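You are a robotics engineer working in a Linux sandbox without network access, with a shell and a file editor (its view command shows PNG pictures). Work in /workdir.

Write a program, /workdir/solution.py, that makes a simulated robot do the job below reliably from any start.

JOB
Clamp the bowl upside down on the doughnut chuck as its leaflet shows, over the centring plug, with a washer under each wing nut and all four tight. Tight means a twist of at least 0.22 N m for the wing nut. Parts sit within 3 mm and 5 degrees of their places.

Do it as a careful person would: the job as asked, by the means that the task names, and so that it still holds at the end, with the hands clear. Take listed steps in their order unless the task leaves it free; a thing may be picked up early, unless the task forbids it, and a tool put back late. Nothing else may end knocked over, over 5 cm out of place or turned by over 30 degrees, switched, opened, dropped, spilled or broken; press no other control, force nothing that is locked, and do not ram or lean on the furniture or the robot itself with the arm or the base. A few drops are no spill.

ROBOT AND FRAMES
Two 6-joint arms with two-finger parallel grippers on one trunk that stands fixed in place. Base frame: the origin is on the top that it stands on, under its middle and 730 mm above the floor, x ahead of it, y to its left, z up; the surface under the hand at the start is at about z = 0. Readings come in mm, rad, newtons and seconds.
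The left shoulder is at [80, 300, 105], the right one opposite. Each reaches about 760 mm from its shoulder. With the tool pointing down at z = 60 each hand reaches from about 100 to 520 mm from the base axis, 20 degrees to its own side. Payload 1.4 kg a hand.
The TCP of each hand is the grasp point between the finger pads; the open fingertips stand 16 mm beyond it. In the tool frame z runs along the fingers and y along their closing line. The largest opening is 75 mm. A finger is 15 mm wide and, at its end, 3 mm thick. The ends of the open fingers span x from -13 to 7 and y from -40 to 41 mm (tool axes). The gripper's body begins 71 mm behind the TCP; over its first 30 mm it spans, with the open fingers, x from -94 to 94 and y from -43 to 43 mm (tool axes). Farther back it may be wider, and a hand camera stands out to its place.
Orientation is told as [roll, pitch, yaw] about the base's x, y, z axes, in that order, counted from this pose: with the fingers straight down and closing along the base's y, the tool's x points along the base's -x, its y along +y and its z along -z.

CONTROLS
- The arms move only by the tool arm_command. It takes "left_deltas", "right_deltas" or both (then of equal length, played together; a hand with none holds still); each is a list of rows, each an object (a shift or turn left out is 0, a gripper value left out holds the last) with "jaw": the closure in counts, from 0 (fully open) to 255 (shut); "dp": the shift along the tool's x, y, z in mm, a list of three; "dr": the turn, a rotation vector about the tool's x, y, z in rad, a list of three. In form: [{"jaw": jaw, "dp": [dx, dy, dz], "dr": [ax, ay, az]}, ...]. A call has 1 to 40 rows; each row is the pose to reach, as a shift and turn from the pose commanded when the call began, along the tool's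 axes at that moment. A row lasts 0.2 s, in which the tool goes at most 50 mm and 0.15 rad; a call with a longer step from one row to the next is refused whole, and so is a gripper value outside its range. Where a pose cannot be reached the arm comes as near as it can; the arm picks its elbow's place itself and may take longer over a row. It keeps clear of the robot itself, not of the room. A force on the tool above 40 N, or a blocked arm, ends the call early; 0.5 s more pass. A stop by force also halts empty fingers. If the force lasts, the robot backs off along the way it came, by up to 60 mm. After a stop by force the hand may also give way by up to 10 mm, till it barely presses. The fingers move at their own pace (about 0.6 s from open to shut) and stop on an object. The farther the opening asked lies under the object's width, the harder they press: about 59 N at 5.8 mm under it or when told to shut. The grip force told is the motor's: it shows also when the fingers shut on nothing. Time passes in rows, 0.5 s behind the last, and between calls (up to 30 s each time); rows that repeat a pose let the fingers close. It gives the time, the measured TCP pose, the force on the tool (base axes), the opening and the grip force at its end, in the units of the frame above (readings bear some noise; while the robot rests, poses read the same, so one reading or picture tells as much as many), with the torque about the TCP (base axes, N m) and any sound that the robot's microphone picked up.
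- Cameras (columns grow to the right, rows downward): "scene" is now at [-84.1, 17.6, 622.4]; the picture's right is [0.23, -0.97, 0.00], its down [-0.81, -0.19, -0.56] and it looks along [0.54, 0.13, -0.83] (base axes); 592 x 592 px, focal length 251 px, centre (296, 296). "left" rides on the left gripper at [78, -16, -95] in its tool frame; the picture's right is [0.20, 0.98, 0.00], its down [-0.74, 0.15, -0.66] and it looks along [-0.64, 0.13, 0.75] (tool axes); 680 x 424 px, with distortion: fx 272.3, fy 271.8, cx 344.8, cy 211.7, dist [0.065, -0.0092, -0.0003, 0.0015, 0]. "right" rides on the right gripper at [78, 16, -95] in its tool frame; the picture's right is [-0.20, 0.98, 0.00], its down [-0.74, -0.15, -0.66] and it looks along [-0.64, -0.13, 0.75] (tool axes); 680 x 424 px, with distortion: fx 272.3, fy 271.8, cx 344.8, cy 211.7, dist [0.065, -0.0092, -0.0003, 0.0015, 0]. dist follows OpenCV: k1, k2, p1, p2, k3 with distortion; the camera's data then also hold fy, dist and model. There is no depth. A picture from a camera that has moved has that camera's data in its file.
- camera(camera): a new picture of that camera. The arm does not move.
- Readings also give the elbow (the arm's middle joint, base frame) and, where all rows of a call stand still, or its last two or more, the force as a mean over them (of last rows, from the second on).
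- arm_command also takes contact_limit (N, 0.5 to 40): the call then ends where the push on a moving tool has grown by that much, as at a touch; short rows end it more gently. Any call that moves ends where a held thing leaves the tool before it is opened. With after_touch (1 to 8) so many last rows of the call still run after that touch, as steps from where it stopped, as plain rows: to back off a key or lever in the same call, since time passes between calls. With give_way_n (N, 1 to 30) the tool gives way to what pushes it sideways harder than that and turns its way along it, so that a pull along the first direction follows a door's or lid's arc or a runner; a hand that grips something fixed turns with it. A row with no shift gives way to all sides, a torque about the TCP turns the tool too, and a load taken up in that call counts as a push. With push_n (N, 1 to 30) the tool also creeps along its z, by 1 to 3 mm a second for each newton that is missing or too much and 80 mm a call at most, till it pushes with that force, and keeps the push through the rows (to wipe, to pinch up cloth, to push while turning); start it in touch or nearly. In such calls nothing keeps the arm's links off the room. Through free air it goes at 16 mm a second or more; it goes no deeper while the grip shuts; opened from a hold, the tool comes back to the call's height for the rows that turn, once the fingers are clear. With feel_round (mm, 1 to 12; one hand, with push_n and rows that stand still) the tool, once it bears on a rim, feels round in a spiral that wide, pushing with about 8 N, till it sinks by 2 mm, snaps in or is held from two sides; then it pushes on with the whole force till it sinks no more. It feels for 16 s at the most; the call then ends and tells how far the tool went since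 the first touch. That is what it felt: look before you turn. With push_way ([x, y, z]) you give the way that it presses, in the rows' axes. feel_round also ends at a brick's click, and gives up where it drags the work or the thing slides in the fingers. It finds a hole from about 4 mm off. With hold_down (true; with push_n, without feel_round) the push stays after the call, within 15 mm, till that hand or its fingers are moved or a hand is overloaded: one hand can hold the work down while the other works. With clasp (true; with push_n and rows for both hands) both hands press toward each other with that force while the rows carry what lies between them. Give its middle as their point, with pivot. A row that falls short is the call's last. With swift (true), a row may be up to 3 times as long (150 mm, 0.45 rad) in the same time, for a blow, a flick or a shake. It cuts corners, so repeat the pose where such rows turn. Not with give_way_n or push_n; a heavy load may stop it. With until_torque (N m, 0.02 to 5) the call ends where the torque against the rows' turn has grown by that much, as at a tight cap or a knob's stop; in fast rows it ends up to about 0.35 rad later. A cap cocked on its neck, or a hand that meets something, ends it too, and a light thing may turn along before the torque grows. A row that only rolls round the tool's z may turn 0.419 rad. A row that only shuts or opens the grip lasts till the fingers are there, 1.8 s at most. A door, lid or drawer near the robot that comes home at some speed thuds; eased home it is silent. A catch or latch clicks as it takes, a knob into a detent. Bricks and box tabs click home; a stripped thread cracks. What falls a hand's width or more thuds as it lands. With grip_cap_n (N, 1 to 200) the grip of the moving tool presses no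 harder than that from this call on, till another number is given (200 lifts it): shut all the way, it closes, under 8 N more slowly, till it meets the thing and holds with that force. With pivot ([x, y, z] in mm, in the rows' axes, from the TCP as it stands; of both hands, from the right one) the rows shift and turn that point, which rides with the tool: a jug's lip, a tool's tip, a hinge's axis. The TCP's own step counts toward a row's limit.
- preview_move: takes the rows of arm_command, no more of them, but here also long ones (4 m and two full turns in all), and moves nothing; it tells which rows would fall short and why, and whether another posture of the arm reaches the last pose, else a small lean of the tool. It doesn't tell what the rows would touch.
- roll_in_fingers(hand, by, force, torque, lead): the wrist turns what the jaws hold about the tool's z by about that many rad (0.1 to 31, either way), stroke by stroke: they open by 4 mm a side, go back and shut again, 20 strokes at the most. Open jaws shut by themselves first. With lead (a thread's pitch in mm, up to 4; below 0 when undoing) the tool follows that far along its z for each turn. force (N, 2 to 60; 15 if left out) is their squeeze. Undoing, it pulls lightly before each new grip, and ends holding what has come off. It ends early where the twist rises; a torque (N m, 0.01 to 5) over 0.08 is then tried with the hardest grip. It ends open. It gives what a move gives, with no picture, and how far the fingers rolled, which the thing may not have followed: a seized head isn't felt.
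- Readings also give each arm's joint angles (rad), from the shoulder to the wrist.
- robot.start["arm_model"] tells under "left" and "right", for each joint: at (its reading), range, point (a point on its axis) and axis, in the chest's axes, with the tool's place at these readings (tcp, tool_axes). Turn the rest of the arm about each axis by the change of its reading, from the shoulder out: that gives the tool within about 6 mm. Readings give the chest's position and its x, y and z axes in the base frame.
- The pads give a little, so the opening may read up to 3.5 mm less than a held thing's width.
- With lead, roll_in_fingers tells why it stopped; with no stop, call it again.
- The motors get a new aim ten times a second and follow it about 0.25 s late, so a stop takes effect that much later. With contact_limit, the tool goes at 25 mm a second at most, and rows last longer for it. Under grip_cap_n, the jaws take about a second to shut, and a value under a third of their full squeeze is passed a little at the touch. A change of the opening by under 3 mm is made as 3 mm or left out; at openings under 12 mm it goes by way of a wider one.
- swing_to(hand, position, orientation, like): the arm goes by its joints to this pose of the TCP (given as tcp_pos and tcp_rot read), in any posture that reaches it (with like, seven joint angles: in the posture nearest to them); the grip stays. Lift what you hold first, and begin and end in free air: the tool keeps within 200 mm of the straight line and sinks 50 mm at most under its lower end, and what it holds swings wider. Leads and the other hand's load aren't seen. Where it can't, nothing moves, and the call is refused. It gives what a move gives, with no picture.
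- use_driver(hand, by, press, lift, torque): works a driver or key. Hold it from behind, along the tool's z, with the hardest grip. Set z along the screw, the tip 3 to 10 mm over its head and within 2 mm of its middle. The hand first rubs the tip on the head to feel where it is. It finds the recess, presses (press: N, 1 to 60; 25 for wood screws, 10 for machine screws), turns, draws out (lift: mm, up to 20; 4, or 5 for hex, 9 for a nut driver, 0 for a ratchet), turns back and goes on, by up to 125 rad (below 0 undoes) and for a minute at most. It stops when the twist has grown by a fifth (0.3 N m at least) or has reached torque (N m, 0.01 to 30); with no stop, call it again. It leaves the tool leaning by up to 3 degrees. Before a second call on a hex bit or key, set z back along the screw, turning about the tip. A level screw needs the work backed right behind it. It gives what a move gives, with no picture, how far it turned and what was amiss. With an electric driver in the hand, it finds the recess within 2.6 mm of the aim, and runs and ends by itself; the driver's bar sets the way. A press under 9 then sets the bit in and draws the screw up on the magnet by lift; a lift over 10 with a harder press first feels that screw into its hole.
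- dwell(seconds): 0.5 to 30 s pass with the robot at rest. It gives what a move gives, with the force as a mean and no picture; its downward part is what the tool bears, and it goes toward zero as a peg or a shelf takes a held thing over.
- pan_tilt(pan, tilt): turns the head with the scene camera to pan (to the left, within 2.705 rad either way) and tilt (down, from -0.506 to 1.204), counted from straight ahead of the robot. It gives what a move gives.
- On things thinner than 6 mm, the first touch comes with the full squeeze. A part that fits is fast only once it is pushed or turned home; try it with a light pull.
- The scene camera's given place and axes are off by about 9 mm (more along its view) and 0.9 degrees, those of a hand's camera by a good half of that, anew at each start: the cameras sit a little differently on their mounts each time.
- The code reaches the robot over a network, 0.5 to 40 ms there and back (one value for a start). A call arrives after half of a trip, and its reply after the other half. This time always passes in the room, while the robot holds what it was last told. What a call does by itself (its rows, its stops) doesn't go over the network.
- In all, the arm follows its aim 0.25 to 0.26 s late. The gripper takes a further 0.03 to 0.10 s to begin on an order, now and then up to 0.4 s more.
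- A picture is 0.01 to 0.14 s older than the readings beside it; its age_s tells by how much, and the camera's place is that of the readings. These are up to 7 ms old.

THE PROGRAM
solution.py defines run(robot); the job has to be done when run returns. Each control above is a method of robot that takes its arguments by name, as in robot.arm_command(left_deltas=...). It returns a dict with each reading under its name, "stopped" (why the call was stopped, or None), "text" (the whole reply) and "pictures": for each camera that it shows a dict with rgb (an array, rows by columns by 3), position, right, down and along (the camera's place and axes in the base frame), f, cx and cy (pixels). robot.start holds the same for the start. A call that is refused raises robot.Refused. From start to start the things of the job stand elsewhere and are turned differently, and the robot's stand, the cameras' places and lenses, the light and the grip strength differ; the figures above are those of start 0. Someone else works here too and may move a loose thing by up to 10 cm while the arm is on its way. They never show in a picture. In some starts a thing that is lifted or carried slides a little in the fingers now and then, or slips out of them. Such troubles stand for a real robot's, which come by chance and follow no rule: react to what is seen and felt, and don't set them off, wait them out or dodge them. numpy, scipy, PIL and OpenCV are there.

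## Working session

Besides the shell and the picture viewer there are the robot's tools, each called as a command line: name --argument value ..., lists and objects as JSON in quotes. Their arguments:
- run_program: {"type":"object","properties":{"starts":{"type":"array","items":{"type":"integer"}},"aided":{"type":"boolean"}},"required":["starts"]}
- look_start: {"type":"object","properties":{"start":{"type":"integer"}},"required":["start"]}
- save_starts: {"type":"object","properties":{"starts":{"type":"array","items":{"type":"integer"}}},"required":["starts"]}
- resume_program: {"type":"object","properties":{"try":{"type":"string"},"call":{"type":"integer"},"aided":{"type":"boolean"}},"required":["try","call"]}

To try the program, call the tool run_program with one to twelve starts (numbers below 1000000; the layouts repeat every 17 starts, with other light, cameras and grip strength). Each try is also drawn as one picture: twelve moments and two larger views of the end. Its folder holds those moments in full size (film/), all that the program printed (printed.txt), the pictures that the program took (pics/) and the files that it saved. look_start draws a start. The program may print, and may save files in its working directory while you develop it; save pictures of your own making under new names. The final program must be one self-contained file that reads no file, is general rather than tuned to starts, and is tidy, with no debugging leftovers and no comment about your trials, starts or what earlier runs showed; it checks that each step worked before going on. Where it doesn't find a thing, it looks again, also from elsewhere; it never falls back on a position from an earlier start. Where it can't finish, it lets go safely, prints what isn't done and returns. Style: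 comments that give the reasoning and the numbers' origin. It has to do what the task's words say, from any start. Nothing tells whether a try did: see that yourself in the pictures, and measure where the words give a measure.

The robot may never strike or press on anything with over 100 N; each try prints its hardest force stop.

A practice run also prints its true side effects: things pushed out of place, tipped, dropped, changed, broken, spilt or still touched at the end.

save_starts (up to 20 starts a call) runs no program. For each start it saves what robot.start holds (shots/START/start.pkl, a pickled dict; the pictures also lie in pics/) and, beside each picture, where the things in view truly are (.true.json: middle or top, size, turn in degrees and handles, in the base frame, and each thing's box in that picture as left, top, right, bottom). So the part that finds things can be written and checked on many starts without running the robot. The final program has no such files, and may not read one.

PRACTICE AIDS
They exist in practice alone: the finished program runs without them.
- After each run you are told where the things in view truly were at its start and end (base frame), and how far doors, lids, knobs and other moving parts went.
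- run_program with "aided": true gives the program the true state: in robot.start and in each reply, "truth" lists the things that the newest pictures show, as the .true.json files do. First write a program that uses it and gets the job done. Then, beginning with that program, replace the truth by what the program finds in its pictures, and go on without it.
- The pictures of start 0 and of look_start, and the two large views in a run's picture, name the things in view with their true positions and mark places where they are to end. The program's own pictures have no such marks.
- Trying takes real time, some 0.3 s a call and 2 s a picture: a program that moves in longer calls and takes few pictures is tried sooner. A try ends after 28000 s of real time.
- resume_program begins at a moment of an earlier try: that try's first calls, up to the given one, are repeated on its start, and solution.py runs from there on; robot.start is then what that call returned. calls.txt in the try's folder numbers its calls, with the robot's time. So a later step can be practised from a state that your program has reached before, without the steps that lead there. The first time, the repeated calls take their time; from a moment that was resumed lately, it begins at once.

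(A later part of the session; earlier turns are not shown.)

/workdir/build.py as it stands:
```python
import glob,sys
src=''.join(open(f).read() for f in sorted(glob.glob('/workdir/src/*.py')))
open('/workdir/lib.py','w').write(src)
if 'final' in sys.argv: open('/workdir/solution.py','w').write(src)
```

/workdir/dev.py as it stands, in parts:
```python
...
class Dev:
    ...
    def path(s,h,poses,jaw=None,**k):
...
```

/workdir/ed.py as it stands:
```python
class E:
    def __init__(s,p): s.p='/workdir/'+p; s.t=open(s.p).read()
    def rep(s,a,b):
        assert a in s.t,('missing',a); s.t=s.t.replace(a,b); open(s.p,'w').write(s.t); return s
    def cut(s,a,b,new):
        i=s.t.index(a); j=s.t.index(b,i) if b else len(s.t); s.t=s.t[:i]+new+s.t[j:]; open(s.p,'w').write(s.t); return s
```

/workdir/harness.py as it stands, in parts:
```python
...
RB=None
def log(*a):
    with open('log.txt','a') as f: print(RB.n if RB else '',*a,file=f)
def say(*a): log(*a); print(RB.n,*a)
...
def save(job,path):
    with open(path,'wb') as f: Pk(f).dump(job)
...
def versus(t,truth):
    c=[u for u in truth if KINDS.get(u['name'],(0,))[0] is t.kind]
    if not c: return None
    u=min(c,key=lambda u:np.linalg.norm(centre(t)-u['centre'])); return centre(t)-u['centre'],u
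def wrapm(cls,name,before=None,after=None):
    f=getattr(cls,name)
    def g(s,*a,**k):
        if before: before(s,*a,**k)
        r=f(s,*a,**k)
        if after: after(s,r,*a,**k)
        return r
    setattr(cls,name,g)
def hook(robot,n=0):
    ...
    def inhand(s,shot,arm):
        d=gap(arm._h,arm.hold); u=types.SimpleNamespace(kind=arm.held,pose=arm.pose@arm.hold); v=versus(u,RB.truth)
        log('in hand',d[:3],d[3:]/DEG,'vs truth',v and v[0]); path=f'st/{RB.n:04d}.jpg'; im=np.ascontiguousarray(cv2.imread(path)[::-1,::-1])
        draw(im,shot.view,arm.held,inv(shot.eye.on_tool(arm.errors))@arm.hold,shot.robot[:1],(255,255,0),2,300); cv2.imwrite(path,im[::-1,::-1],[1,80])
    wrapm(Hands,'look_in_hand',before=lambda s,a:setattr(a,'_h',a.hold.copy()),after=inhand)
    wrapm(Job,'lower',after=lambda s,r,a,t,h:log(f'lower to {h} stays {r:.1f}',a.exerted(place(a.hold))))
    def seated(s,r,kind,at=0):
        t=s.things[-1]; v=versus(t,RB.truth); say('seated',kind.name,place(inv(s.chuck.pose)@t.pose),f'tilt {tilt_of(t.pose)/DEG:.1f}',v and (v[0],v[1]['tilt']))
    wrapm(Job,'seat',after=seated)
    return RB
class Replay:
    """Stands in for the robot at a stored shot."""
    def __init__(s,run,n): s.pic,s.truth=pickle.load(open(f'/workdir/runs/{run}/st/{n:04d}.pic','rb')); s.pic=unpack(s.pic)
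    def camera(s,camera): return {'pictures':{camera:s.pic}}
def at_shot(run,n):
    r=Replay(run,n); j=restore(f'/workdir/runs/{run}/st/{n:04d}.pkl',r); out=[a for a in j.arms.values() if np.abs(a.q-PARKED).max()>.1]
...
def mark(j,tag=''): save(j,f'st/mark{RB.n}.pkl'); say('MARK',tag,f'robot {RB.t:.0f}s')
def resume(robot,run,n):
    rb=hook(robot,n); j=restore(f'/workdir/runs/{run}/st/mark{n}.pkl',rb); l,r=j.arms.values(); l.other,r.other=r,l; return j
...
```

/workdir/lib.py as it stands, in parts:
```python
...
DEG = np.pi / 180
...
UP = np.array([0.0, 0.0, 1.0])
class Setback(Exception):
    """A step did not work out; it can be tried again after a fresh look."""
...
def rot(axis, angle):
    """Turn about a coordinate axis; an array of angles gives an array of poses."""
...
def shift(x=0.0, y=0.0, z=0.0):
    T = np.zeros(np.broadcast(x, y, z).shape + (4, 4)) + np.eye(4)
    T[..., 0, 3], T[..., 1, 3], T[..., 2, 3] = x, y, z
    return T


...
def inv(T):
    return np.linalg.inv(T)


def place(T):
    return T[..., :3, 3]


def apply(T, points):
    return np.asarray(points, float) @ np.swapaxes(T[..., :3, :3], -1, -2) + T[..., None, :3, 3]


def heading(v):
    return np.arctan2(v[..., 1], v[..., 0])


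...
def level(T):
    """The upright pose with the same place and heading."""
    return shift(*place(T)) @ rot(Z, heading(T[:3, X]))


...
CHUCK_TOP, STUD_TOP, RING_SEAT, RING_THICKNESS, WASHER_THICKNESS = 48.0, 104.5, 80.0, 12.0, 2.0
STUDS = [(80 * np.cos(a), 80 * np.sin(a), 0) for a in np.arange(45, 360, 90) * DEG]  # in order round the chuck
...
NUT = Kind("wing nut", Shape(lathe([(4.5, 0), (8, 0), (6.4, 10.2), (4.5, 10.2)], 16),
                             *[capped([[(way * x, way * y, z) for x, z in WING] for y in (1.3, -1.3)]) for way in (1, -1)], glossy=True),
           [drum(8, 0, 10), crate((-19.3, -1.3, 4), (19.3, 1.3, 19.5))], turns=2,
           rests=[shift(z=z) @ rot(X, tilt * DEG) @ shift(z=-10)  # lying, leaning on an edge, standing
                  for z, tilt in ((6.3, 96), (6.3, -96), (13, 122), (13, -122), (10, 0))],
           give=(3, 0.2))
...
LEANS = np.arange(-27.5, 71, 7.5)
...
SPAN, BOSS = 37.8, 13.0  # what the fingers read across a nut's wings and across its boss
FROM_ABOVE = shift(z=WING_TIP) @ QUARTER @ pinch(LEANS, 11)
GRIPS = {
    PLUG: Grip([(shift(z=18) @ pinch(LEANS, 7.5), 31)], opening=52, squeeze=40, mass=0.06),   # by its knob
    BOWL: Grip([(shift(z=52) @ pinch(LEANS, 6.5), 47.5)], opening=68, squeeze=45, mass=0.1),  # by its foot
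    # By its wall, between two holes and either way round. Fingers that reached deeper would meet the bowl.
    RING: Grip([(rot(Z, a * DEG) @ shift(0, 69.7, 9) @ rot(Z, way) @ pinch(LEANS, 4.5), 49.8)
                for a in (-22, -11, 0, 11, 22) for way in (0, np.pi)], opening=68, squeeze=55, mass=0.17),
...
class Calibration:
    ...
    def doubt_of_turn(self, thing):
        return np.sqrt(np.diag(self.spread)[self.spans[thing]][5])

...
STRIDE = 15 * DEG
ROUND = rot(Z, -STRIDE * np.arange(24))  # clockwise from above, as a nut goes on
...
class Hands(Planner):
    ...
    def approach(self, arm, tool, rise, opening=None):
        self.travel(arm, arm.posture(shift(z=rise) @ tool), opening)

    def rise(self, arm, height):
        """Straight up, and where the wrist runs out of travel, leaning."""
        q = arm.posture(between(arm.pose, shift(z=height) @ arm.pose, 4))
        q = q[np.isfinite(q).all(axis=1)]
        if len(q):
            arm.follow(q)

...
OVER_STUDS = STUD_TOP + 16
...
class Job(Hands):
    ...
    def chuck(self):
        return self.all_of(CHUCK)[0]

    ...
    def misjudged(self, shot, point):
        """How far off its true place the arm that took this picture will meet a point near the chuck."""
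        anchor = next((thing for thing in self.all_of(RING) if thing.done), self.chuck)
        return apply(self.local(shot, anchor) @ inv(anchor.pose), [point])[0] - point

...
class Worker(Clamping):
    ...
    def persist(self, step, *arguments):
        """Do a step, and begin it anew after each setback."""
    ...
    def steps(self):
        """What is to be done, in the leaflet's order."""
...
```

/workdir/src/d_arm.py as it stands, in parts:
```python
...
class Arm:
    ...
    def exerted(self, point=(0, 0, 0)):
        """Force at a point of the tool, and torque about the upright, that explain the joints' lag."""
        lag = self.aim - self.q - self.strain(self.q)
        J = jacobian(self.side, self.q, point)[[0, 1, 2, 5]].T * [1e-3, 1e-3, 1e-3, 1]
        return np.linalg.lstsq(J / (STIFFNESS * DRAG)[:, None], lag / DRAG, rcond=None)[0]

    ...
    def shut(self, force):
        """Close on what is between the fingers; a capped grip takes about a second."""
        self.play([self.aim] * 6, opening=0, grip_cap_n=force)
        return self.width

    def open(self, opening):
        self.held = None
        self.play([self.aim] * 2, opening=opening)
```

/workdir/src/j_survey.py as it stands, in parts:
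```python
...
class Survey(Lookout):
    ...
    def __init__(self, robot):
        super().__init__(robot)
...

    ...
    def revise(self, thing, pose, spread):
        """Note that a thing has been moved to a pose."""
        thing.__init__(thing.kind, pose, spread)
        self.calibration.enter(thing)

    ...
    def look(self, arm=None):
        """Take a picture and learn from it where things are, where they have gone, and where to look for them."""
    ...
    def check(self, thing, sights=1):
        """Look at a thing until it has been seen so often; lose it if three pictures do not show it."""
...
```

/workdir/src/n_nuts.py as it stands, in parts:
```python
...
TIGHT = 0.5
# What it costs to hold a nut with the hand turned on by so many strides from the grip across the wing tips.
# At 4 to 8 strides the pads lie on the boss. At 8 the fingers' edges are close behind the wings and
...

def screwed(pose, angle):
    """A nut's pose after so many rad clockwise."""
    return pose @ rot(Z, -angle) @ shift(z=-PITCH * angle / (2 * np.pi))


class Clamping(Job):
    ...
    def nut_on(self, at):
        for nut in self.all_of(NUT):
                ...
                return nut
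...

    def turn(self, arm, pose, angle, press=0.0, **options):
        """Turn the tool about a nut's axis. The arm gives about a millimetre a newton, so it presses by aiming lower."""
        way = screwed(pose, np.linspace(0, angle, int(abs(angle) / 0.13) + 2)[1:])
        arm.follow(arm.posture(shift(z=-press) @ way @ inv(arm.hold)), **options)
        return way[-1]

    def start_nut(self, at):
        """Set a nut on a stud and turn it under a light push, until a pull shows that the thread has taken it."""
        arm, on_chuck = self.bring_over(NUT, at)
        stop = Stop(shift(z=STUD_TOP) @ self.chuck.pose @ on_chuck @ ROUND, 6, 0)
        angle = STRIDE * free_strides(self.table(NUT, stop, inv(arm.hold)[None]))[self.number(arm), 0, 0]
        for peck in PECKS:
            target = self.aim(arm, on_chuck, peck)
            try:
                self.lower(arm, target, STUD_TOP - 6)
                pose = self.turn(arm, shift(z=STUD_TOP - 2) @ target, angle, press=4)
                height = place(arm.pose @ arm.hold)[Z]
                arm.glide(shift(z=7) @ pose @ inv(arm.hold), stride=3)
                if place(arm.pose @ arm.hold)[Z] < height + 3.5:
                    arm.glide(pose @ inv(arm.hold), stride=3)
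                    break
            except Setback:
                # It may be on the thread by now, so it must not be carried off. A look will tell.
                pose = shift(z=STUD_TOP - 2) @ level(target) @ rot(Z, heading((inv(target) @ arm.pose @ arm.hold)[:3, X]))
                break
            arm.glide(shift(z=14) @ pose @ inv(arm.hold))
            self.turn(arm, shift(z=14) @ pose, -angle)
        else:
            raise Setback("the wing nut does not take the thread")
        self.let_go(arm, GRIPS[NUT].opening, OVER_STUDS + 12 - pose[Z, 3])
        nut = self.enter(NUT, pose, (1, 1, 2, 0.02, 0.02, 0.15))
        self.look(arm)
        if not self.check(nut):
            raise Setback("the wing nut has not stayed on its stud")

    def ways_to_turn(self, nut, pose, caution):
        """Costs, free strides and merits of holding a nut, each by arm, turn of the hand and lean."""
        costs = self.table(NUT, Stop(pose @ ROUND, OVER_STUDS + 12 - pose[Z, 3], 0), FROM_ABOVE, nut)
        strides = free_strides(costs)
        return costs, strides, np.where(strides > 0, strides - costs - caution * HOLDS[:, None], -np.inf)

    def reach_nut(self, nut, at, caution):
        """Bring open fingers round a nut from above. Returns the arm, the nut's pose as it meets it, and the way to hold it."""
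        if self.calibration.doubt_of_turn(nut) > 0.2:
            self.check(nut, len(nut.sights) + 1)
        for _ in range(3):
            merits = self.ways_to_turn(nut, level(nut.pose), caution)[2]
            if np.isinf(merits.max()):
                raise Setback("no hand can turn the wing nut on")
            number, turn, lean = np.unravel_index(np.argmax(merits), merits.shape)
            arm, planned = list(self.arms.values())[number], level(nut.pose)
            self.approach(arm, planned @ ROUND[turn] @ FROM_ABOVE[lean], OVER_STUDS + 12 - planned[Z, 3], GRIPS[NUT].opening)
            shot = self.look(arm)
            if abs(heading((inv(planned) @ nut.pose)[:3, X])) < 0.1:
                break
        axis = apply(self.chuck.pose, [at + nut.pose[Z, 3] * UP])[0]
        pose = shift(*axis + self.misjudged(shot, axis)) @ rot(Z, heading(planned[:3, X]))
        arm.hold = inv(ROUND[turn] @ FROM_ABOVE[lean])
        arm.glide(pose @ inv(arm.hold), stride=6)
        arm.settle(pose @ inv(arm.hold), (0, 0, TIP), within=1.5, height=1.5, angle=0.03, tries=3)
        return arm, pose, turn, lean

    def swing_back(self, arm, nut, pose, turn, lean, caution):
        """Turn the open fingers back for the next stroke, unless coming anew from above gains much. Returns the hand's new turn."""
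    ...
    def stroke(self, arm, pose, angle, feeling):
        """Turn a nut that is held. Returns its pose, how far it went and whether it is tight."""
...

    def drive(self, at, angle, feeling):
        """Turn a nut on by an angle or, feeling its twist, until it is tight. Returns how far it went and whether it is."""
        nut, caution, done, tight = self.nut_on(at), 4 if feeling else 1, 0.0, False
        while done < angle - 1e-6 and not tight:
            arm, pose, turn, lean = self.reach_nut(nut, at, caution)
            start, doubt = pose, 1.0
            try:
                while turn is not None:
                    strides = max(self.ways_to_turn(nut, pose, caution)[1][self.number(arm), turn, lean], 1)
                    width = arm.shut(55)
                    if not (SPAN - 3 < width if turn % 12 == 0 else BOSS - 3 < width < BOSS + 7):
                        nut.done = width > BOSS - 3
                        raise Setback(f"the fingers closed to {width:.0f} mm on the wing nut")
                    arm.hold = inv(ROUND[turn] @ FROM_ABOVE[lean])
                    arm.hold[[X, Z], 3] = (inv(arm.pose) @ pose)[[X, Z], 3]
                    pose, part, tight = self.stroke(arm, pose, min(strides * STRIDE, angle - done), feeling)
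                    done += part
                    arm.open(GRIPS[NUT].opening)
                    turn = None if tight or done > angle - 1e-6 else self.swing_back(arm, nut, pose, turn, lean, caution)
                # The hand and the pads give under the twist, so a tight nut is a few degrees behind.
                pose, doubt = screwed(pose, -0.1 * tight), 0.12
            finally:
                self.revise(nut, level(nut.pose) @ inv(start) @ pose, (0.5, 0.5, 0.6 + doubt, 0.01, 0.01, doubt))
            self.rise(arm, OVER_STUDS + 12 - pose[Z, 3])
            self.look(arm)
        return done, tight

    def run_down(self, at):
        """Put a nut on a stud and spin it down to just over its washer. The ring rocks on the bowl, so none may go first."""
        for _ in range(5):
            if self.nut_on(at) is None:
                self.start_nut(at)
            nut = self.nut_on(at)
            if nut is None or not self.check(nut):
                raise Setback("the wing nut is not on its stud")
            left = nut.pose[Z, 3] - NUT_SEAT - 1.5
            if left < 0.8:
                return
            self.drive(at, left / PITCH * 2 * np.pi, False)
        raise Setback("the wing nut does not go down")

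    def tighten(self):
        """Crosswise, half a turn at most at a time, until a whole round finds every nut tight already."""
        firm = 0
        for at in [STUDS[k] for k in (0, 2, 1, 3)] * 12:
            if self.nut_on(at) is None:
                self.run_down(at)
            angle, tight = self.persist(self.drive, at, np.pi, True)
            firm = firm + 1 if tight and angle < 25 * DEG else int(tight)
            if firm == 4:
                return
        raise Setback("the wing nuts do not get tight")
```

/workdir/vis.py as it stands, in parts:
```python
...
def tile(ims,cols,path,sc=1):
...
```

```bash
cd /workdir && python3 - <<'EOF'
from ed import E
E('src/j_survey.py').rep('''        thing.__init__(thing.kind, pose, spread)
''','''        thing.pose, thing.guess, thing.spread, thing.sights = pose, pose, np.array(spread), []
''')
e=E('src/n_nuts.py')
e.rep('''    def turn(self, arm''','''    def on_stud(self, at, pose):
        """The pose on that stud's axis with the same height and heading."""
        return shift(*apply(self.chuck.pose, [at])[0, :2], pose[Z, 3]) @ rot(Z, heading(pose[:3, X]))

    def turn(self, arm''')
e.rep("pose = shift(z=STUD_TOP - 2) @ level(target) @ rot(Z, heading((inv(target) @ arm.pose @ arm.hold)[:3, X]))","pose = self.on_stud(at, arm.pose @ arm.hold)")
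e.cut('''        if self.calibration.doubt_of_turn''','''        arm.hold = inv(ROUND[turn]''','''        if self.calibration.doubt_of_turn(nut) > 0.2 and not self.check(nut, len(nut.sights) + 1):
            raise Setback("the wing nut is not on its stud")
        for _ in range(3):
            pose = self.on_stud(at, nut.pose)
            merits = self.ways_to_turn(nut, pose, caution)[2]
            if np.isinf(merits.max()):
                raise Setback("no hand can turn the wing nut on")
            number, turn, lean = np.unravel_index(np.argmax(merits), merits.shape)
            arm = list(self.arms.values())[number]
            self.approach(arm, pose @ ROUND[turn] @ FROM_ABOVE[lean], OVER_STUDS + 12 - pose[Z, 3], GRIPS[NUT].opening)
            shot = self.look(arm)
            if abs(heading((inv(pose) @ nut.pose)[:3, X])) < 0.12:
                break
        pose = shift(*self.misjudged(shot, place(pose)) + (nut.pose - pose)[Z, 3] * UP) @ pose
''')
e.rep('''                        nut.done = width > BOSS - 3
''','')
e.rep("self.revise(nut, level(nut.pose) @ inv(start) @ pose,","self.revise(nut, self.on_stud(at, nut.pose @ inv(start) @ pose),")
e.rep('''            if self.nut_on(at) is None:
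                self.run_down(at)
            angle, tight = self.persist(self.drive, at, np.pi, True)
''','''            angle, tight = self.persist(self.pull_up, at)
''').rep('''    def tighten(self):''','''    def pull_up(self, at):
        if self.nut_on(at) is None:
            self.run_down(at)
        return self.drive(at, np.pi, True)

    def tighten(self):''')
E('harness.py').rep('''    wrapm(Job,'seat',after=seated)
''','''    wrapm(Job,'seat',after=seated)
    def driven(s,r,at,angle,feeling):
        n=s.nut_on(at); v=n and versus(n,RB.truth); (log if not feeling or QUIET else say)('drive',STUDS.index(at),f'{angle/DEG:.0f} -> {r[0]/DEG:.0f}',r[1],n and f'z {n.pose[2,3]:.1f} yaw {heading(n.pose[:3,0])/DEG:.0f} seen {len(n.sights)}',v and (v[1]['centre'][2],v[1]['yaw']))
    wrapm(Clamping,'drive',after=driven)
    wrapm(Clamping,'stroke',after=lambda s,r,a,p,angle,f:log(f'stroke {a.side} {angle/DEG:.0f} -> {r[1]/DEG:.0f} z {r[0][2,3]:.1f} twist {a.twist:.2f} {-a.exerted(place(a.hold))[3]:.2f} w {a.width}'))
    wrapm(Clamping,'reach_nut',after=lambda s,r,*a:log('reach',r[0].side,'turn',r[2],'lean',LEANS[r[3]]))
''').rep("RB=None\n","RB=None; QUIET=False\n").rep('''def resume(robot''','''def go(j,first=0,last=99):
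    """Runs the job's steps with a mark after each."""
    for k,(name,*step) in list(enumerate(j.steps()))[first:last]:
        t=time.process_time()
        try: j.persist(*step)
        except Exception: say('FAILED',k,name,traceback.format_exc()[-500:]); return False
        save(j,f'st/mark{RB.n}.pkl'); log('MARK next',k+1,'after',name,f'robot {RB.t:.0f}s cpu {time.process_time()-t:.0f}s')
    say(f'FINISHED robot {RB.t:.0f}s cpu {time.process_time():.0f}s'); return True
def resume(robot''')
EOF
python3 build.py; cat > solution.py <<'EOF'
import sys; sys.path.insert(0,'/workdir')
from harness import *
def run(robot): go(resume(robot,'030_start18',447),10)
EOF
```

```text
(no output)
```

resume_program --try "030_start18" --call 447 --aided true

```text
start 18: the program ran to its end; ended at 1835 s after 466 calls; force stops 0; side effects: none; picture: runs/034_start18/film.png
truly, at the start (base frame, mm): centring plug middle [123.0, -471.0, 13.0], turned 173.0 degrees; turned bowl middle [340.0, -511.0, 28.0], turned -156.0 degrees; plywood clamp ring middle [500.0, 144.0, 21.0], turned -91.0 degrees; steel washer middle [272.0, 286.0, 19.0], turned -115.0 degrees; steel washer middle [248.0, 236.0, 19.0], turned -115.0 degrees; steel washer middle [224.0, 185.0, 19.0], turned -115.0 degrees; steel washer middle [200.0, 134.0, 19.0], turned -115.0 degrees; wing nut middle [121.0, 121.0, 6.0], turned -104.0 degrees; wing nut middle [262.0, -11.0, 6.0], turned -82.0 degrees; wing nut middle [498.0, -33.0, 6.0], turned -71.0 degrees; wing nut middle [382.0, -132.0, 6.0], turned 132.0 degrees; ring rest middle [493.0, 198.0, 8.0], turned -96.0 degrees; long peg board middle [257.0, 200.0, 11.0], turned -115.0 degrees; chuck leaflet middle [584.0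, -410.0, 133.0], turned -90.0 degrees
truly, at the end (base frame, mm): turned bowl middle [304.0, -285.0, 76.0], turned -111.0 degrees; plywood clamp ring middle [304.0, -285.0, 86.0], turned -90.0 degrees; wing nut middle [248.0, -228.0, 104.0], turned -113.0 degrees; wing nut middle [248.0, -342.0, 104.0], turned -156.0 degrees; wing nut middle [362.0, -342.0, 104.0], turned 107.0 degrees; wing nut middle [362.0, -228.0, 104.0], turned -65.0 degrees; long peg board middle [258.0, 199.0, 11.0], turned -115.0 degrees
569 SETBACK the right arm stopped short (stopped in row 8 (right hand): the torque grew by the amount 
654 drive 0 180 -> 180 False z 94.3 yaw 129 seen 1 (105.0, 117.0)
672 drive 2 180 -> 180 False z 93.6 yaw 112 seen 1 (105.0, -81.0)
690 drive 1 180 -> 180 False z 94.5 yaw 118 seen 1 (105.0, 110.0)
711 drive 3 180 -> 180 False z 94.2 yaw 165 seen 1 (105.0, 153.0)
729 drive 0 180 -> 180 False z 93.5 yaw -50 seen 1 (104.0, -63.0)
766 drive 2 180 -> 168 True z 93.5 yaw -50 seen 1 (104.0, 117.0)
784 drive 1 180 -> 180 False z 93.5 yaw -69 seen 0 (104.0, -77.0)
802 drive 3 180 -> 180 False z 93.6 yaw -14 seen 1 (104.0, -26.0)
813 drive 0 180 -> 16 True z 93.7 yaw -60 seen 1 (104.0, -72.0)
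823 drive 2 180 -> 12 True z 93.4 yaw -57 seen 1 (104.0, 111.0)
843 drive 1 180 -> 68 True z 93.6 yaw -136 seen 1 (104.0, -150.0)
858 drive 3 180 -> 20 True z 94.0 yaw -33 seen 1 (104.0, -44.0)
876 drive 0 180 -> 48 True z 93.6 yaw -101 seen 1 (104.0, -113.0)
886 drive 2 180 -> 8 True z 93.5 yaw -61 seen 1 (104.0, 107.0)
897 drive 1 180 -> 12 True z 93.6 yaw -143 seen 1 (104.0, -156.0)
912 drive 3 180 -> 24 True z 94.2 yaw -52 seen 0 (104.0, -65.0)
913 FINISHED robot 1835s cpu 50s
```

```bash
cd /workdir && sed -n '1,400p' runs/034_start18/log.txt | grep -v -E "look|settle" | sed -n '1,400p' | awk '$1>520 && $1<600' | cut -c1-200; grep -E "stroke" runs/034_start18/log.txt | tail -14
```

```text
521 stroke right 180 -> 180 z 96.5 twist 0.05 0.16 w 37.4
524 shut 37.4 51.3 [ 247.92 -347.18  115.59] lean 3
525 stroke right 180 -> 180 z 95.8 twist 0.10 0.17 w 37.4
528 shut 37.4 52.3 [ 247.46 -348.86  114.98] lean 3
529 stroke right 180 -> 180 z 95.2 twist 0.09 0.11 w 37.4
532 shut 37.0 52.0 [ 247.01 -350.78  114.06] lean 2
533 stroke right 53 -> 53 z 95.0 twist 0.08 0.17 w 37.0
536 drive 1 1643 -> 1643 False z 95.3 yaw -60 seen 1 (106.0, -59.0)
536 MARK next 12 after fitting wing nut 2 robot 1162s cpu 3s
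539 reach right turn 12 lean 2.5
540 shut 37.4 52.0 [ 362.13 -342.44  121.17] lean 2
541 stroke right 180 -> 180 z 100.2 twist 0.07 0.13 w 37.4
544 shut 37.4 52.3 [ 361.45 -342.92  118.92] lean 2
545 stroke right 180 -> 180 z 99.6 twist 0.11 0.15 w 37.4
548 shut 37.4 52.1 [ 361.28 -343.65  116.61] lean 3
549 stroke right 180 -> 180 z 98.9 twist 0.08 0.11 w 37.4
552 shut 37.4 52.4 [ 360.04 -345.17  114.37] lean 2
553 stroke right 180 -> 180 z 98.3 twist 0.09 0.11 w 37.4
556 shut 37.4 51.7 [ 359.88 -345.91  112.92] lean 2
557 stroke right 180 -> 180 z 97.7 twist 0.11 0.17 w 37.4
560 shut 36.6 51.7 [ 358.8  -347.31  110.92] lean 2
561 stroke right 180 -> 180 z 97.1 twist 0.05 0.12 w 36.6
564 shut 37.0 52.3 [ 358.68 -348.55  108.58] lean 2
565 stroke right 180 -> 180 z 96.4 twist 0.12 0.09 w 37.0
568 shut 37.4 51.9 [ 358.91 -347.84  107.85] lean 3
569   > ['stopped in row 8 (right hand): the torque grew by the amount asked; the commanded pose is now the measured one'] [0.007, -0.597, 0.0, 1.292, 1.304, 1.576, 0.003] [-0.084, 0.232, 0.0, 1.632, 
569 SETBACK the right arm stopped short (stopped in row 8 (right hand): the torque grew by the amount 
578 reach right turn 20 lean 2.5
579 shut 14.1 51.7 [ 362.77 -341.87  114.23] lean 2
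580 stroke right 180 -> 180 z 94.2 twist 0.07 0.11 w 14.1
583 shut 14.1 52.1 [ 362.39 -343.13  113.2 ] lean 2
584 stroke right 180 -> 180 z 93.6 twist 0.10 0.11 w 14.1
587 shut 14.1 52.5 [ 362.75 -344.01  111.74] lean 3
588 stroke right 25 -> 25 z 93.5 twist 0.11 0.12 w 14.1
591 drive 2 385 -> 385 False z 94.0 yaw -69 seen 1 (105.0, 99.0)
591 MARK next 13 after fitting wing nut 3 robot 1328s cpu 6s
595 reach right turn 12 lean 2.5
596 shut 37.4 51.8 [ 362.11 -228.77  121.77] lean 2
597 stroke right 180 -> 180 z 100.2 twist 0.12 0.04 w 37.4
687 stroke right 180 -> 180 z 94.8 twist 0.12 0.13 w 13.3
708 stroke right 180 -> 180 z 93.9 twist 0.09 0.14 w 13.3
726 stroke right 180 -> 180 z 94.0 twist 0.14 0.16 w 13.7
763 stroke right 180 -> 168 z 93.3 twist 0.57 0.60 w 14.1
781 stroke right 180 -> 180 z 93.6 twist 0.17 0.17 w 13.3
799 stroke right 180 -> 180 z 93.6 twist 0.18 0.15 w 13.3
810 stroke right 180 -> 16 z 93.4 twist 0.59 0.60 w 14.1
820 stroke right 180 -> 12 z 93.4 twist 0.60 0.61 w 13.3
840 stroke right 180 -> 68 z 93.4 twist 0.60 0.57 w 13.7
855 stroke right 180 -> 20 z 93.9 twist 0.58 0.57 w 14.1
873 stroke right 165 -> 48 z 93.5 twist 0.65 0.65 w 14.1
883 stroke right 180 -> 8 z 93.3 twist 0.67 0.59 w 14.1
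894 stroke right 120 -> 12 z 93.3 twist 0.58 0.59 w 13.7
909 stroke right 180 -> 24 z 94.2 twist 0.62 0.61 w 13.7
```

```bash
cd /workdir && python3 - <<'EOF'
from ed import E
e=E('src/n_nuts.py')
e.cut('# What it costs to hold','\n\n\ndef screwed','''# A nut can be held with the hand turned on by so many strides from the grip across the wing tips. From 5 to 7
# the pads lie on the boss, and at 7 a wing lies on a pad as well, so that nothing can slip. From 8 to 10 the
# closing fingers push the nut on until it lies as at 7, which is too rough for a nut that is nearly tight.
# These are the costs in strides, for spinning a nut and for feeling its twist.
HOLDS = np.tile([[2, np.inf, np.inf, np.inf, np.inf, 2, 1.5, 1, 0, 1, 3, np.inf],
                 [14, np.inf, np.inf, np.inf, np.inf, 7, 5, 0, 9, 12, 15, np.inf]], 2)
PUSHED = np.maximum(np.arange(24) % 12 - 7, 0)''')
e.rep('caution * HOLDS[:, None]','HOLDS[int(feeling), :, None]').rep("np.where(strides > 0, strides - costs","np.where(strides > 0, np.minimum(strides + PUSHED[:, None], 12) - costs")
e.cut('    def drive(self','    def run_down','''    def drive(self, at, angle, feeling):
        """Turn a nut on by an angle or, feeling its twist, until it is tight. Returns how far it went and whether it is."""
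        nut, done, tight = self.nut_on(at), 0.0, False
        while done < angle - 1e-6 and not tight:
            arm, pose, turn, lean = self.reach_nut(nut, at, feeling)
            start, doubt = pose, 1.0
            try:
                while turn is not None:
                    strides = self.ways_to_turn(nut, pose, feeling)[1][self.number(arm), turn, lean]
                    width = arm.shut(55)
                    if width < BOSS - 3 or (width > SPAN - 3) != (turn % 12 == 0):
                        raise Setback(f"the fingers closed to {width:.0f} mm on the wing nut")
                    pose, done, turn = screwed(pose, PUSHED[turn] * STRIDE), done + PUSHED[turn] * STRIDE, turn - PUSHED[turn]
                    arm.hold = inv(ROUND[turn] @ FROM_ABOVE[lean])
                    strides = np.clip(strides, 1, 12 - PUSHED[8] * (not feeling))
                    pose, part, tight = self.stroke(arm, pose, np.clip(angle - done, 0.05, strides * STRIDE), feeling)
                    arm.open(GRIPS[NUT].opening)
                    if tight:
                        # Under that twist the wrist gives, and pads on the boss slip until a wing catches.
                        lost = 0.08 + STRIDE * (turn % 12 > 0) * (7 - turn % 12)
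                        pose, part = screwed(pose, -lost), part - lost
                    done += part
                    turn = None if tight or done > angle - 1e-6 else self.swing_back(arm, nut, pose, turn, lean, feeling)
                doubt = 0.4 if BOSS + 4 < width < SPAN - 3 else 0.1
            finally:
                self.revise(nut, self.on_stud(at, nut.pose @ inv(start) @ pose), (0.5, 0.5, 0.4 + doubt / 2, 0.01, 0.01, doubt))
            self.rise(arm, OVER_STUDS + 12 - pose[Z, 3])
            self.look(arm)
        return done, tight

''')
e.rep('caution','feeling').rep("angle < 25 * DEG","angle < 20 * DEG")
EOF
python3 build.py; cat > dev_full.py <<'EOF'
import sys; sys.path.insert(0,'/workdir')
from harness import *
import harness; harness.QUIET=True
def run(robot): go(Worker(hook(robot)))
EOF
cp dev_full.py solution.py
```

```text
(no output)
```

run_program --starts '[19,21,22,23]' --aided true

```text
start 19: the program ran to its end; ended at 919 s after 370 calls; force stops 0; side effects: timer finial was pushed out of place; timer finial is still touched; picture: runs/035_start19/film.png
truly, at the start (base frame, mm): centring plug middle [151.0, -43.0, 13.0], turned 141.0 degrees; turned bowl middle [343.0, -409.0, 28.0], turned 27.0 degrees; plywood clamp ring middle [568.0, 269.0, 16.0], turned -116.0 degrees; steel washer middle [225.0, 296.0, 19.0], turned -68.0 degrees; steel washer middle [246.0, 244.0, 19.0], turned -68.0 degrees; steel washer middle [267.0, 192.0, 19.0], turned -68.0 degrees; steel washer middle [288.0, 141.0, 19.0], turned -68.0 degrees; wing nut middle [395.0, 128.0, 6.0], turned -89.0 degrees; wing nut middle [461.0, 80.0, 6.0], turned 45.0 degrees; wing nut middle [276.0, 406.0, 6.0], turned -156.0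 degrees; wing nut middle [142.0, 236.0, 6.0], turned -160.0 degrees; ring rest middle [472.0, 287.0, 8.0], turned -98.0 degrees; chuck leaflet middle [569.0, -319.0, 133.0], turned -91.0 degrees; long peg board middle [279.0, 227.0, 11.0], turned -68.0 degrees
truly, at the end (base frame, mm): turned bowl middle [306.0, -184.0, 76.0], turned 73.0 degrees; plywood clamp ring middle [305.0, -185.0, 86.0], turned 180.0 degrees; steel washer middle [233.0, 303.0, 19.0], turned -65.0 degrees; steel washer middle [256.0, 252.0, 19.0], turned -66.0 degrees; steel washer middle [263.0, 206.0, 20.0], turned -53.0 degrees; steel washer middle [249.0, -128.0, 93.0], turned -90.0 degrees; wing nut middle [395.0, 128.0, 6.0], turned -89.0 degrees; wing nut middle [461.0, 80.0, 6.0], turned 45.0 degrees; wing nut middle [276.0, 406.0, 6.0], turned -156.0 degrees; wing nut middle [142.0, 236.0, 6.0], turned -160.0 degrees; acorn finial middle [245.0, -239.0, 130.0], turned 105.0 degrees; chuck leaflet middle [569.0, -319.0, 133.0], turned -91.0 degrees; long peg board middle [290.0, 237.0, 11.0], turned -65.0 degrees
108 seated plug [-0.17 -0.06 47.2 ] tilt 0.4 (array([ 0.3 ,  1.54, -1.63]), 0)
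130 seated bowl [ 0.72 -1.03 48.  ] tilt 0.1 (array([ 0.37,  1.3 , -0.43]), 0)
156 seated ring [ 0.05  0.53 79.67] tilt 0.5 (array([-0.11,  1.6 , -0.76]), 1)
186 seated washer [56.98 56.33 91.41] tilt 0.2 (array([-0.31,  1.26, -0.93]), 1)
204 lose washer [266.62 193.61  18.67]
204 SETBACK the fingers closed to 2 mm on the washer
262 SETBACK no washer to be found
307 SETBACK no washer to be found
370 SETBACK the washer has slid too far in the fingers
370 SETBACK no room to put the washer down
370 SETBACK no room to put the washer down
370 SETBACK no room to put the washer down
370 SETBACK no room to put the washer down
370 SETBACK no room to put the washer down
370 FAILED 7 fitting washer 2 Traceback (most recent call last):
  File "/workdir/harness.py", line 97, in go
    try: j.persist(*step)
         ~~~~~~~~~^^^^^^^
  File "/workdir/lib.py", line 2042, in persist
    raise Setback(reason)
lib.Setback: no room to put the washer down

start 21: the program ran to its end; ended at 1711 s after 892 calls; force stops 0; side effects: none; picture: runs/035_start21/film.png
truly, at the start (base frame, mm): centring plug middle [139.0, -487.0, 13.0], turned -173.0 degrees; turned bowl middle [163.0, -638.0, 28.0], turned 101.0 degrees; plywood clamp ring middle [479.0, -163.0, 6.0], turned -104.0 degrees; steel washer middle [106.0, 153.0, 19.0], turned -76.0 degrees; steel washer middle [120.0, 99.0, 19.0], turned -76.0 degrees; steel washer middle [133.0, 44.0, 19.0], turned -76.0 degrees; steel washer middle [147.0, -10.0, 19.0], turned -76.0 degrees; wing nut middle [263.0, 216.0, 6.0], turned 73.0 degrees; wing nut middle [214.0, -82.0, 6.0], turned -79.0 degrees; wing nut middle [195.0, -232.0, 6.0], turned 178.0 degrees; wing nut middle [298.0, -273.0, 6.0], turned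 -90.0 degrees; ring rest middle [405.0, 100.0, 8.0], turned -90.0 degrees; chuck leaflet middle [495.0, -531.0, 133.0], turned -102.0 degrees; long peg board middle [150.0, 77.0, 11.0], turned -76.0 degrees
truly, at the end (base frame, mm): turned bowl middle [305.0, -385.0, 76.0], turned 163.0 degrees; plywood clamp ring middle [305.0, -385.0, 86.0], turned 180.0 degrees; steel washer middle [248.0, -328.0, 93.0], turned -60.0 degrees; steel washer middle [362.0, -328.0, 93.0], turned -165.0 degrees; wing nut middle [362.0, -328.0, 104.0], turned 1.0 degrees; wing nut middle [248.0, -328.0, 105.0], turned 14.0 degrees; wing nut middle [362.0, -442.0, 104.0], turned -53.0 degrees
70 lose plug [ 138.74 -486.21   12.64]
70 SETBACK the plug is not where it was
98 seated plug [-0.07 -0.34 47.39] tilt 0.3 (array([ 0.01, -0.1 , -1.41]), 0)
117 seated bowl [-0.37  0.02 48.27] tilt 0.1 (array([-0.3 ,  0.07, -0.04]), 0)
142 seated ring [ 0.36 -0.49 79.66] tilt 0.8 (array([ 0.42,  0.57, -0.65]), 1)
168 seated washer [57.13 56.44 92.78] tilt 0.8 (array([ 0.14,  0.43, -0.67]), 1)
193 seated washer [-56.75  56.21  92.6 ] tilt 0.1 (array([ 0.19, -0.6 , -0.8 ]), 1)
212 seated washer [-57.33 -56.92  96.76] tilt 0.9 (array([ 0.62, -0.63, -4.49]), 46)
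240 seated washer [ 56.27 -56.84  90.33] tilt 0.3 (array([ 0.3 ,  0.31, -1.06]), 1)
539 SETBACK the right arm stopped short (stopped in row 4 (right hand): the held thing left the tool; 
892 FINISHED robot 1711s cpu 202s

start 22: the program ran to its end; ended at 560 s after 248 calls; force stops 0; side effects: none; picture: runs/035_start22/film.png
truly, at the start (base frame, mm): centring plug middle [0.0, -549.0, 13.0], turned 157.0 degrees; turned bowl middle [241.0, -631.0, 28.0], turned -84.0 degrees; plywood clamp ring middle [374.0, -143.0, 6.0], turned 162.0 degrees; steel washer middle [91.0, 154.0, 19.0], turned -90.0 degrees; steel washer middle [91.0, 98.0, 19.0], turned -90.0 degrees; steel washer middle [91.0, 42.0, 19.0], turned -90.0 degrees; steel washer middle [91.0, -14.0, 19.0], turned -90.0 degrees; wing nut middle [122.0, 220.0, 6.0], turned 45.0 degrees; wing nut middle [70.0, -81.0, 6.0], turned -41.0 degrees; wing nut middle [160.0, -87.0, 6.0], turned 170.0 degrees; wing nut middle [148.0, -214.0, 6.0], turned -180.0 degrees; ring rest middle [305.0, 100.0, 8.0], turned -90.0 degrees; chuck leaflet middle [470.0, -564.0, 133.0], turned -92.0 degrees; long peg board middle [115.0, 70.0, 11.0], turned -90.0 degrees
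truly, at the end (base frame, mm): turned bowl middle [205.0, -386.0, 76.0], turned -82.0 degrees; plywood clamp ring middle [205.0, -385.0, 86.0], turned 0.0 degrees; steel washer middle [262.0, -441.0, 94.0], turned 149.0 degrees; steel washer middle [148.0, -441.0, 94.0], turned -150.0 degrees; steel washer middle [149.0, -328.0, 93.0], turned -120.0 degrees; steel washer middle [262.0, -328.0, 93.0], turned 180.0 degrees; wing nut middle [122.0, 220.0, 6.0], turned 45.0 degrees; wing nut middle [70.0, -81.0, 6.0], turned -41.0 degrees; wing nut middle [160.0, -87.0, 6.0], turned 170.0 degrees; wing nut middle [148.0, -214.0, 6.0], turned -180.0 degrees; chuck leaflet middle [470.0, -564.0, 133.0], turned -92.0 degrees; ring rest middle [305.0, 100.0, 8.0], turned -90.0 degrees
81 seated plug [-0.52 -0.09 47.89] tilt 0.2 (array([-0.26, -2.8 , -1.06]), 0)
98 SETBACK the right arm stopped short (stopped in row 4 (right hand): the held thing left the tool; 
121 seated bowl [-0.76  0.24 48.74] tilt 0.1 (array([-0.58, -1.99,  0.36]), 0)
139 seated ring [-0.61  0.76 79.54] tilt 0.3 (array([-1.09, -2.48, -0.92]), 0)
162 seated washer [56.48 56.73 91.82] tilt 0.6 (array([-0.14, -2.35, -0.66]), 0)
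183 seated washer [-56.96  57.16  91.79] tilt 0.5 (array([-0.57, -2.81, -0.4 ]), 0)
214 seated washer [-56.5  -56.14  91.11] tilt 0.5 (array([-1.15, -2.38, -2.41]), 0)
234 seated washer [ 56.42 -56.24  91.6 ] tilt 0.1 (array([-1.07, -2.51, -1.19]), 0)
234 SETBACK no way to bring the wing nut to its place
236 SETBACK no way to bring the wing nut to its place
238 SETBACK no way to bring the wing nut to its place
240 SETBACK no way to bring the wing nut to its place
242 SETBACK no way to bring the wing nut to its place
244 SETBACK no way to bring the wing nut to its place
246 SETBACK no way to bring the wing nut to its place
248 SETBACK no way to bring the wing nut to its place
248 SETBACK no way to bring the wing nut to its place
248 FAILED 10 fitting wing nut 1 Traceback (most recent call last):
  File "/workdir/harness.py", line 97, in go
    try: j.persist(*step)
         ~~~~~~~~~^^^^^^^
  File "/workdir/lib.py", line 2042, in persist
    raise Setback(reason)
lib.Setback: no way to bring the wing nut to its place

start 23: the program ran to its end; ended at 13764 s after 4936 calls; force stops 5, the hardest at 55 N; side effects: none; picture: runs/035_start23/film.png
truly, at the start (base frame, mm): centring plug middle [168.0, -108.0, 13.0], turned 98.0 degrees; turned bowl middle [376.0, -304.0, 28.0], turned -112.0 degrees; plywood clamp ring middle [525.0, 439.0, 17.0], turned 57.0 degrees; steel washer middle [231.0, 366.0, 19.0], turned -91.0 degrees; steel washer middle [230.0, 310.0, 19.0], turned -91.0 degrees; steel washer middle [229.0, 254.0, 19.0], turned -91.0 degrees; steel washer middle [228.0, 198.0, 19.0], turned -91.0 degrees; wing nut middle [420.0, 125.0, 6.0], turned 105.0 degrees; wing nut middle [289.0, 348.0, 14.0], turned 122.0 degrees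; wing nut middle [368.0, 135.0, 6.0], turned 128.0 degrees; wing nut middle [488.0, 103.0, 6.0], turned -134.0 degrees; ring rest middle [444.0, 407.0, 8.0], turned -113.0 degrees; long peg board middle [254.0, 281.0, 11.0], turned -91.0 degrees; chuck leaflet middle [625.0, -275.0, 133.0], turned -89.0 degrees; turned spindle middle [413.0, -700.0, 21.0], turned -90.0 degrees; acorn finial middle [267.0, -686.0, 13.0], turned -90.0 degrees
truly, at the end (base frame, mm): turned bowl middle [355.0, -136.0, 76.0], turned -67.0 degrees; plywood clamp ring middle [355.0, -136.0, 86.0], turned 0.0 degrees; steel washer middle [412.0, -192.0, 94.0], turned -10.0 degrees; steel washer middle [299.0, -192.0, 93.0], turned -150.0 degrees; wing nut middle [298.0, -192.0, 104.0], turned -43.0 degrees; wing nut middle [412.0, -192.0, 105.0], turned 127.0 degrees; wing nut middle [298.0, -78.0, 104.0], turned -71.0 degrees; wing nut middle [412.0, -78.0, 105.0], turned 78.0 degrees; long peg board middle [253.0, 281.0, 11.0], turned -91.0 degrees
truly, parts that move: window handle turns from 0 (shut) to 90 (open) degrees: 0 at the start, 0 to 0 on the way, 0 at the end
 on the wing nut
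3026 SETBACK out of the right arm's reach
3030 SETBACK out of the right arm's reach
3040 SETBACK the right arm stopped short (out of reach)
3125 SETBACK no wing nut to be found
3172 SETBACK no wing nut to be found
3216 SETBACK no wing nut to be found
3263 SETBACK no wing nut to be found
3328 SETBACK no wing nut to be found
3399 SETBACK no wing nut to be found
3466 SETBACK no wing nut to be found
3544 SETBACK no wing nut to be found
3544 SETBACK no wing nut to be found
3556 SETBACK the fingers closed to 37 mm on the wing nut
3575 SETBACK the fingers closed to 0 mm on the wing nut
3594 SETBACK the fingers closed to 0 mm on the wing nut
3597 SETBACK the right arm stopped short (stopped in row 2 (right hand): the arm was blocked (arm near 
3600 SETBACK the right arm stopped short (stopped in row 29 (right hand): the force on the tool passed 
3692 SETBACK the right arm stopped short (stopped in row 4 (right hand): the force on the tool passed i
3727 SETBACK the right arm stopped short (stopped in row 9 (right hand): the force on the tool passed i
3788 SETBACK no wing nut to be found
3836 SETBACK no wing nut to be found
3889 SETBACK no wing nut to be found
3946 SETBACK no wing nut to be found
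4005 SETBACK no wing nut to be found
4057 SETBACK no wing nut to be found
4057 SETBACK no wing nut to be found
4080 SETBACK the fingers closed to 6 mm on the wing nut
4103 SETBACK the right arm stopped short (stopped in row 1 (right hand): the held thing left the tool; 
4176 SETBACK no wing nut to be found
4219 SETBACK the right arm stopped short (out of reach)
4266 SETBACK no wing nut to be found
4311 SETBACK no wing nut to be found
4359 SETBACK no wing nut to be found
4406 SETBACK no wing nut to be found
4454 SETBACK no wing nut to be found
4504 SETBACK no wing nut to be found
4504 SETBACK no wing nut to be found
4593 SETBACK no wing nut to be found
4637 SETBACK no wing nut to be found
4682 SETBACK no wing nut to be found
4734 SETBACK no wing nut to be found
4779 SETBACK no wing nut to be found
4828 SETBACK no wing nut to be found
4884 SETBACK no wing nut to be found
4936 SETBACK no wing nut to be found
4936 SETBACK no wing nut to be found
4936 SETBACK no wing nut to be found
4936 FAILED 14 tightening the wing nuts Traceback (most recent call last):
  File "/workdir/harness.py", line 97, in go
    try: j.persist(*step)
         ~~~~~~~~~^^^^^^^
  File "/workdir/lib.py", line 2042, in persist
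    raise Setback(reason)
lib.Setback: no wing nut to be found
```

```bash
cd /workdir; cp dev_full.py solution.py; awk '$1>=186 && $1<=210' runs/035_start19/log.txt | cut -c1-210; cat sv.py
```

```text
186 look right bowl 0.58 ring 0.88 washe 0.90 | miss
186 seated washer [56.98 56.33 91.41] tilt 0.2 (array([-0.31,  1.26, -0.93]), 1)
186 MARK next 7 after fitting washer 1 robot 490s cpu 2s
186 plan right washer [266.71 192.67  32.98] lean 13 w 22.9 -> None
188 look right peg b 0.74 washe 0.94 washe 0.71 | miss
190 settle 0.62 in 1
194 settle 0.78 in 3
195 shut 2.1 22.5 [267.69 195.83  38.89] lean 13
197 close look washer [266.63 193.62  17.67]
200 look left wing  0.61 wing  0.45 | miss washe washe washe
200 close look washer [266.63 193.62  17.67]
202 look left | miss washe washe washe
202 close look washer [266.63 193.62  17.67]
204 look left wing  0.58 | miss washe washe washe
204 lose washer [266.62 193.61  18.67]
204 SETBACK the fingers closed to 2 mm on the washer
206 find washer
206 search washer
208 look left wing  0.66 | miss washe washe
208 search washer
210 look left | miss washe washe
210 search washer
# sv.py run n1 n2 ... : montage of annotated shots
import sys; from vis import *
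a=sys.argv[2:]; sc=float(a.pop(0)) if '.' in a[0] else .55
ims=[cv2.imread(f'runs/{sys.argv[1]}/st/{int(n):04d}.jpg') for n in a]
for im,n in zip(ims,a): cv2.putText(im,n,(10,40),0,1.3,(0,255,255),3)
tile(ims,2 if len(ims)<5 else 3,'view/c.png',sc)
```

```bash
cd /workdir && head -c 3500 runs/035_start23/printed.txt | cut -c1-130
```

```text
92 seated plug [ 0.32  0.23 47.62] tilt 0.2 (array([ 0.74, -0.35, -1.3 ]), 0)
118 seated bowl [ 0.21  0.28 48.48] tilt 0.2 (array([ 0.71, -0.37,  0.  ]), 0)
144 seated ring [-0.04  0.36 79.97] tilt 1.2 (array([ 0.46, -0.26, -0.54]), 1)
193 seated washer [56.49 56.47 92.1 ] tilt 0.2 (array([ 1.1 , -0.14,  0.54]), 1)
226 seated washer [-56.37  57.32  90.71] tilt 0.4 (array([ 0.19, -0.04, -0.78]), 1)
260 seated washer [-55.62 -56.6   92.15] tilt 0.7 (array([ 0.44,  0.09, -0.21]), 1)
290 SETBACK the washer has slid too far in the fingers
318 seated washer [ 57.71 -56.37  92.58] tilt 1.1 (array([ 0.7 , -0.07, -0.98]), 1)
384 SETBACK the fingers closed to 36 mm on the wing nut
403 SETBACK the fingers closed to 36 mm on the wing nut
422 SETBACK the fingers closed to 36 mm on the wing nut
441 SETBACK the fingers closed to 36 mm on the wing nut
1179 SETBACK the fingers closed to 0 mm on the wing nut
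1188 lose wing nut [ 411.03 -193.07  103.52]
1188 SETBACK the wing nut is not on its stud
1241 SETBACK no wing nut to be found
1309 SETBACK no wing nut to be found
1369 SETBACK no wing nut to be found
1422 SETBACK no wing nut to be found
1478 SETBACK no wing nut to be found
1538 SETBACK no wing nut to be found
1538 SETBACK no wing nut to be found
1631 SETBACK no wing nut to be found
1676 SETBACK the right arm stopped short (stopped in row 3 (right hand): the arm was blocked (upper arm
1752 SETBACK no wing nut to be found
1810 SETBACK no wing nut to be found
1875 SETBACK the right arm stopped short (stopped in row 5 (right hand): the force on the tool passed i
1925 SETBACK no wing nut to be found
1973 SETBACK no wing nut to be found
2029 SETBACK no wing nut to be found
2029 SETBACK no wing nut to be found
2109 SETBACK no wing nut to be found
2164 SETBACK no wing nut to be found
2217 SETBACK the right arm stopped short (out of reach)
2281 SETBACK the left arm stopped short (out of reach)
2360 SETBACK no wing nut to be found
2442 SETBACK no wing nut to be found
2529 SETBACK no wing nut to be found
2594 SETBACK the right arm stopped short (out of reach)
2594 SETBACK the right arm stopped short (out of reach)
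2688 SETBACK the right arm stopped short (stopped in row 5 (right hand): the force on the tool passed i
2753 SETBACK no wing nut to be found
2806 SETBACK no wing nut to be found
2852 SETBACK no wing nut to be found
2906 SETBACK no wing nut to be found
2935 SETBACK the right arm stopped short (stopped in row 9 (right hand): the arm was blocked; the comma
2938 SETBACK no free way for the arm
2999 SETBACK no wing nut to be found
2999 SETBACK no wing nut to be found
3015 SETBACK the fingers closed to 0 mm on the wing nut
3026 SETBACK out of the right arm's reach
3030 SETBACK out of the right arm's reach
3040 SETBACK the right arm stopped short (out of reach)
3125 SETBACK no wing nut to be found
3172 SETBACK no wing nut to be found
3216 SETBACK no wing nut to be found
3263 SETBACK no wing nut to be found
3328 SETBACK no wing nut to be found
3399 SETBACK no wing nut to be found
3466 SETBACK no wing nut to be found
3544 SETBACK no wing nut to be found
3544 SETBACK no wing nut to be found
3556 SETBACK the fingers closed to 37 mm on the wing nut
3575 SETBACK the fingers closed to 0 mm on the wing nut
3594 SETBACK the fingers closed to 0 mm on the wing nut
3597 SETBACK the right arm stopped short (stopped in row 2 (right hand): the arm was blocked (arm near 
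3600 SETBACK the right arm stopped short (stopped in row 29 (right hand): the force on the tool passed 
```

```bash
cd /workdir && ls runs/035_start19/st | awk -F. '$1>=160 && $1<=210' | grep jpg | tr '\n' ' '; awk '$1>=156 && $1<=186' runs/035_start19/log.txt | cut -c1-170; python3 sv.py 035_start19 $(ls runs/035_start19/st | grep jpg | awk -F. '$1>=157 && $1<=202{print $1+0}' | sed -n '1p;2p;3p') 188 200 202
```

```text
0169.jpg 0173.jpg 0184.jpg 0186.jpg 0188.jpg 0200.jpg 0202.jpg 0204.jpg 0208.jpg 0210.jpg 156 look right leafl 0.60 bowl 0.59 ring 0.89 | miss
156 seated ring [ 0.05  0.53 79.67] tilt 0.5 (array([-0.11,  1.6 , -0.76]), 1)
156 MARK next 6 after fitting the ring robot 456s cpu 3s
156 plan right washer [287.28 141.52  32.47] lean 5 w 22.9 -> None
158 look right peg b 0.71 washe 0.94 wing  0.69 washe 0.85 | miss
161 settle 0.99 in 2
165 settle 0.60 in 3
166 shut 23.1 16.0 [287.72 140.57  29.76] lean 5
169 look right chuck 0.52 ring 0.75 | miss
169 in hand [ 0.82 -0.03  1.16] [-0.45  0.31 -0.03] vs truth [-0.15  1.28 -1.04]
170 settle 0.09 in 0
171 lower to 98.5 stays 4.4 [ 0.32  1.28 -3.36  0.05]
173 look right chuck 0.53 bowl 0.44 ring 0.75 | miss
173 in hand [-0.19  0.02  0.12] [-0.07 -1.08 -0.  ] vs truth [-0.11  0.83 -0.97]
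179 settle 0.22 in 5
180 lower to 98.5 stays 0.9 [ 0.06  0.52 -0.35  0.04]
181 lower to 96.0 stays 0.8 [-0.04  0.55 -0.55  0.04]
184 look right chuck 0.49 ring 0.76 washe 0.81 | miss
184 close look washer [ 248.69 -126.72   91.19]
186 look right bowl 0.58 ring 0.88 washe 0.90 | miss
186 seated washer [56.98 56.33 91.41] tilt 0.2 (array([-0.31,  1.26, -0.93]), 1)
186 MARK next 7 after fitting washer 1 robot 490s cpu 2s
186 plan right washer [266.71 192.67  32.98] lean 13 w 22.9 -> None
```

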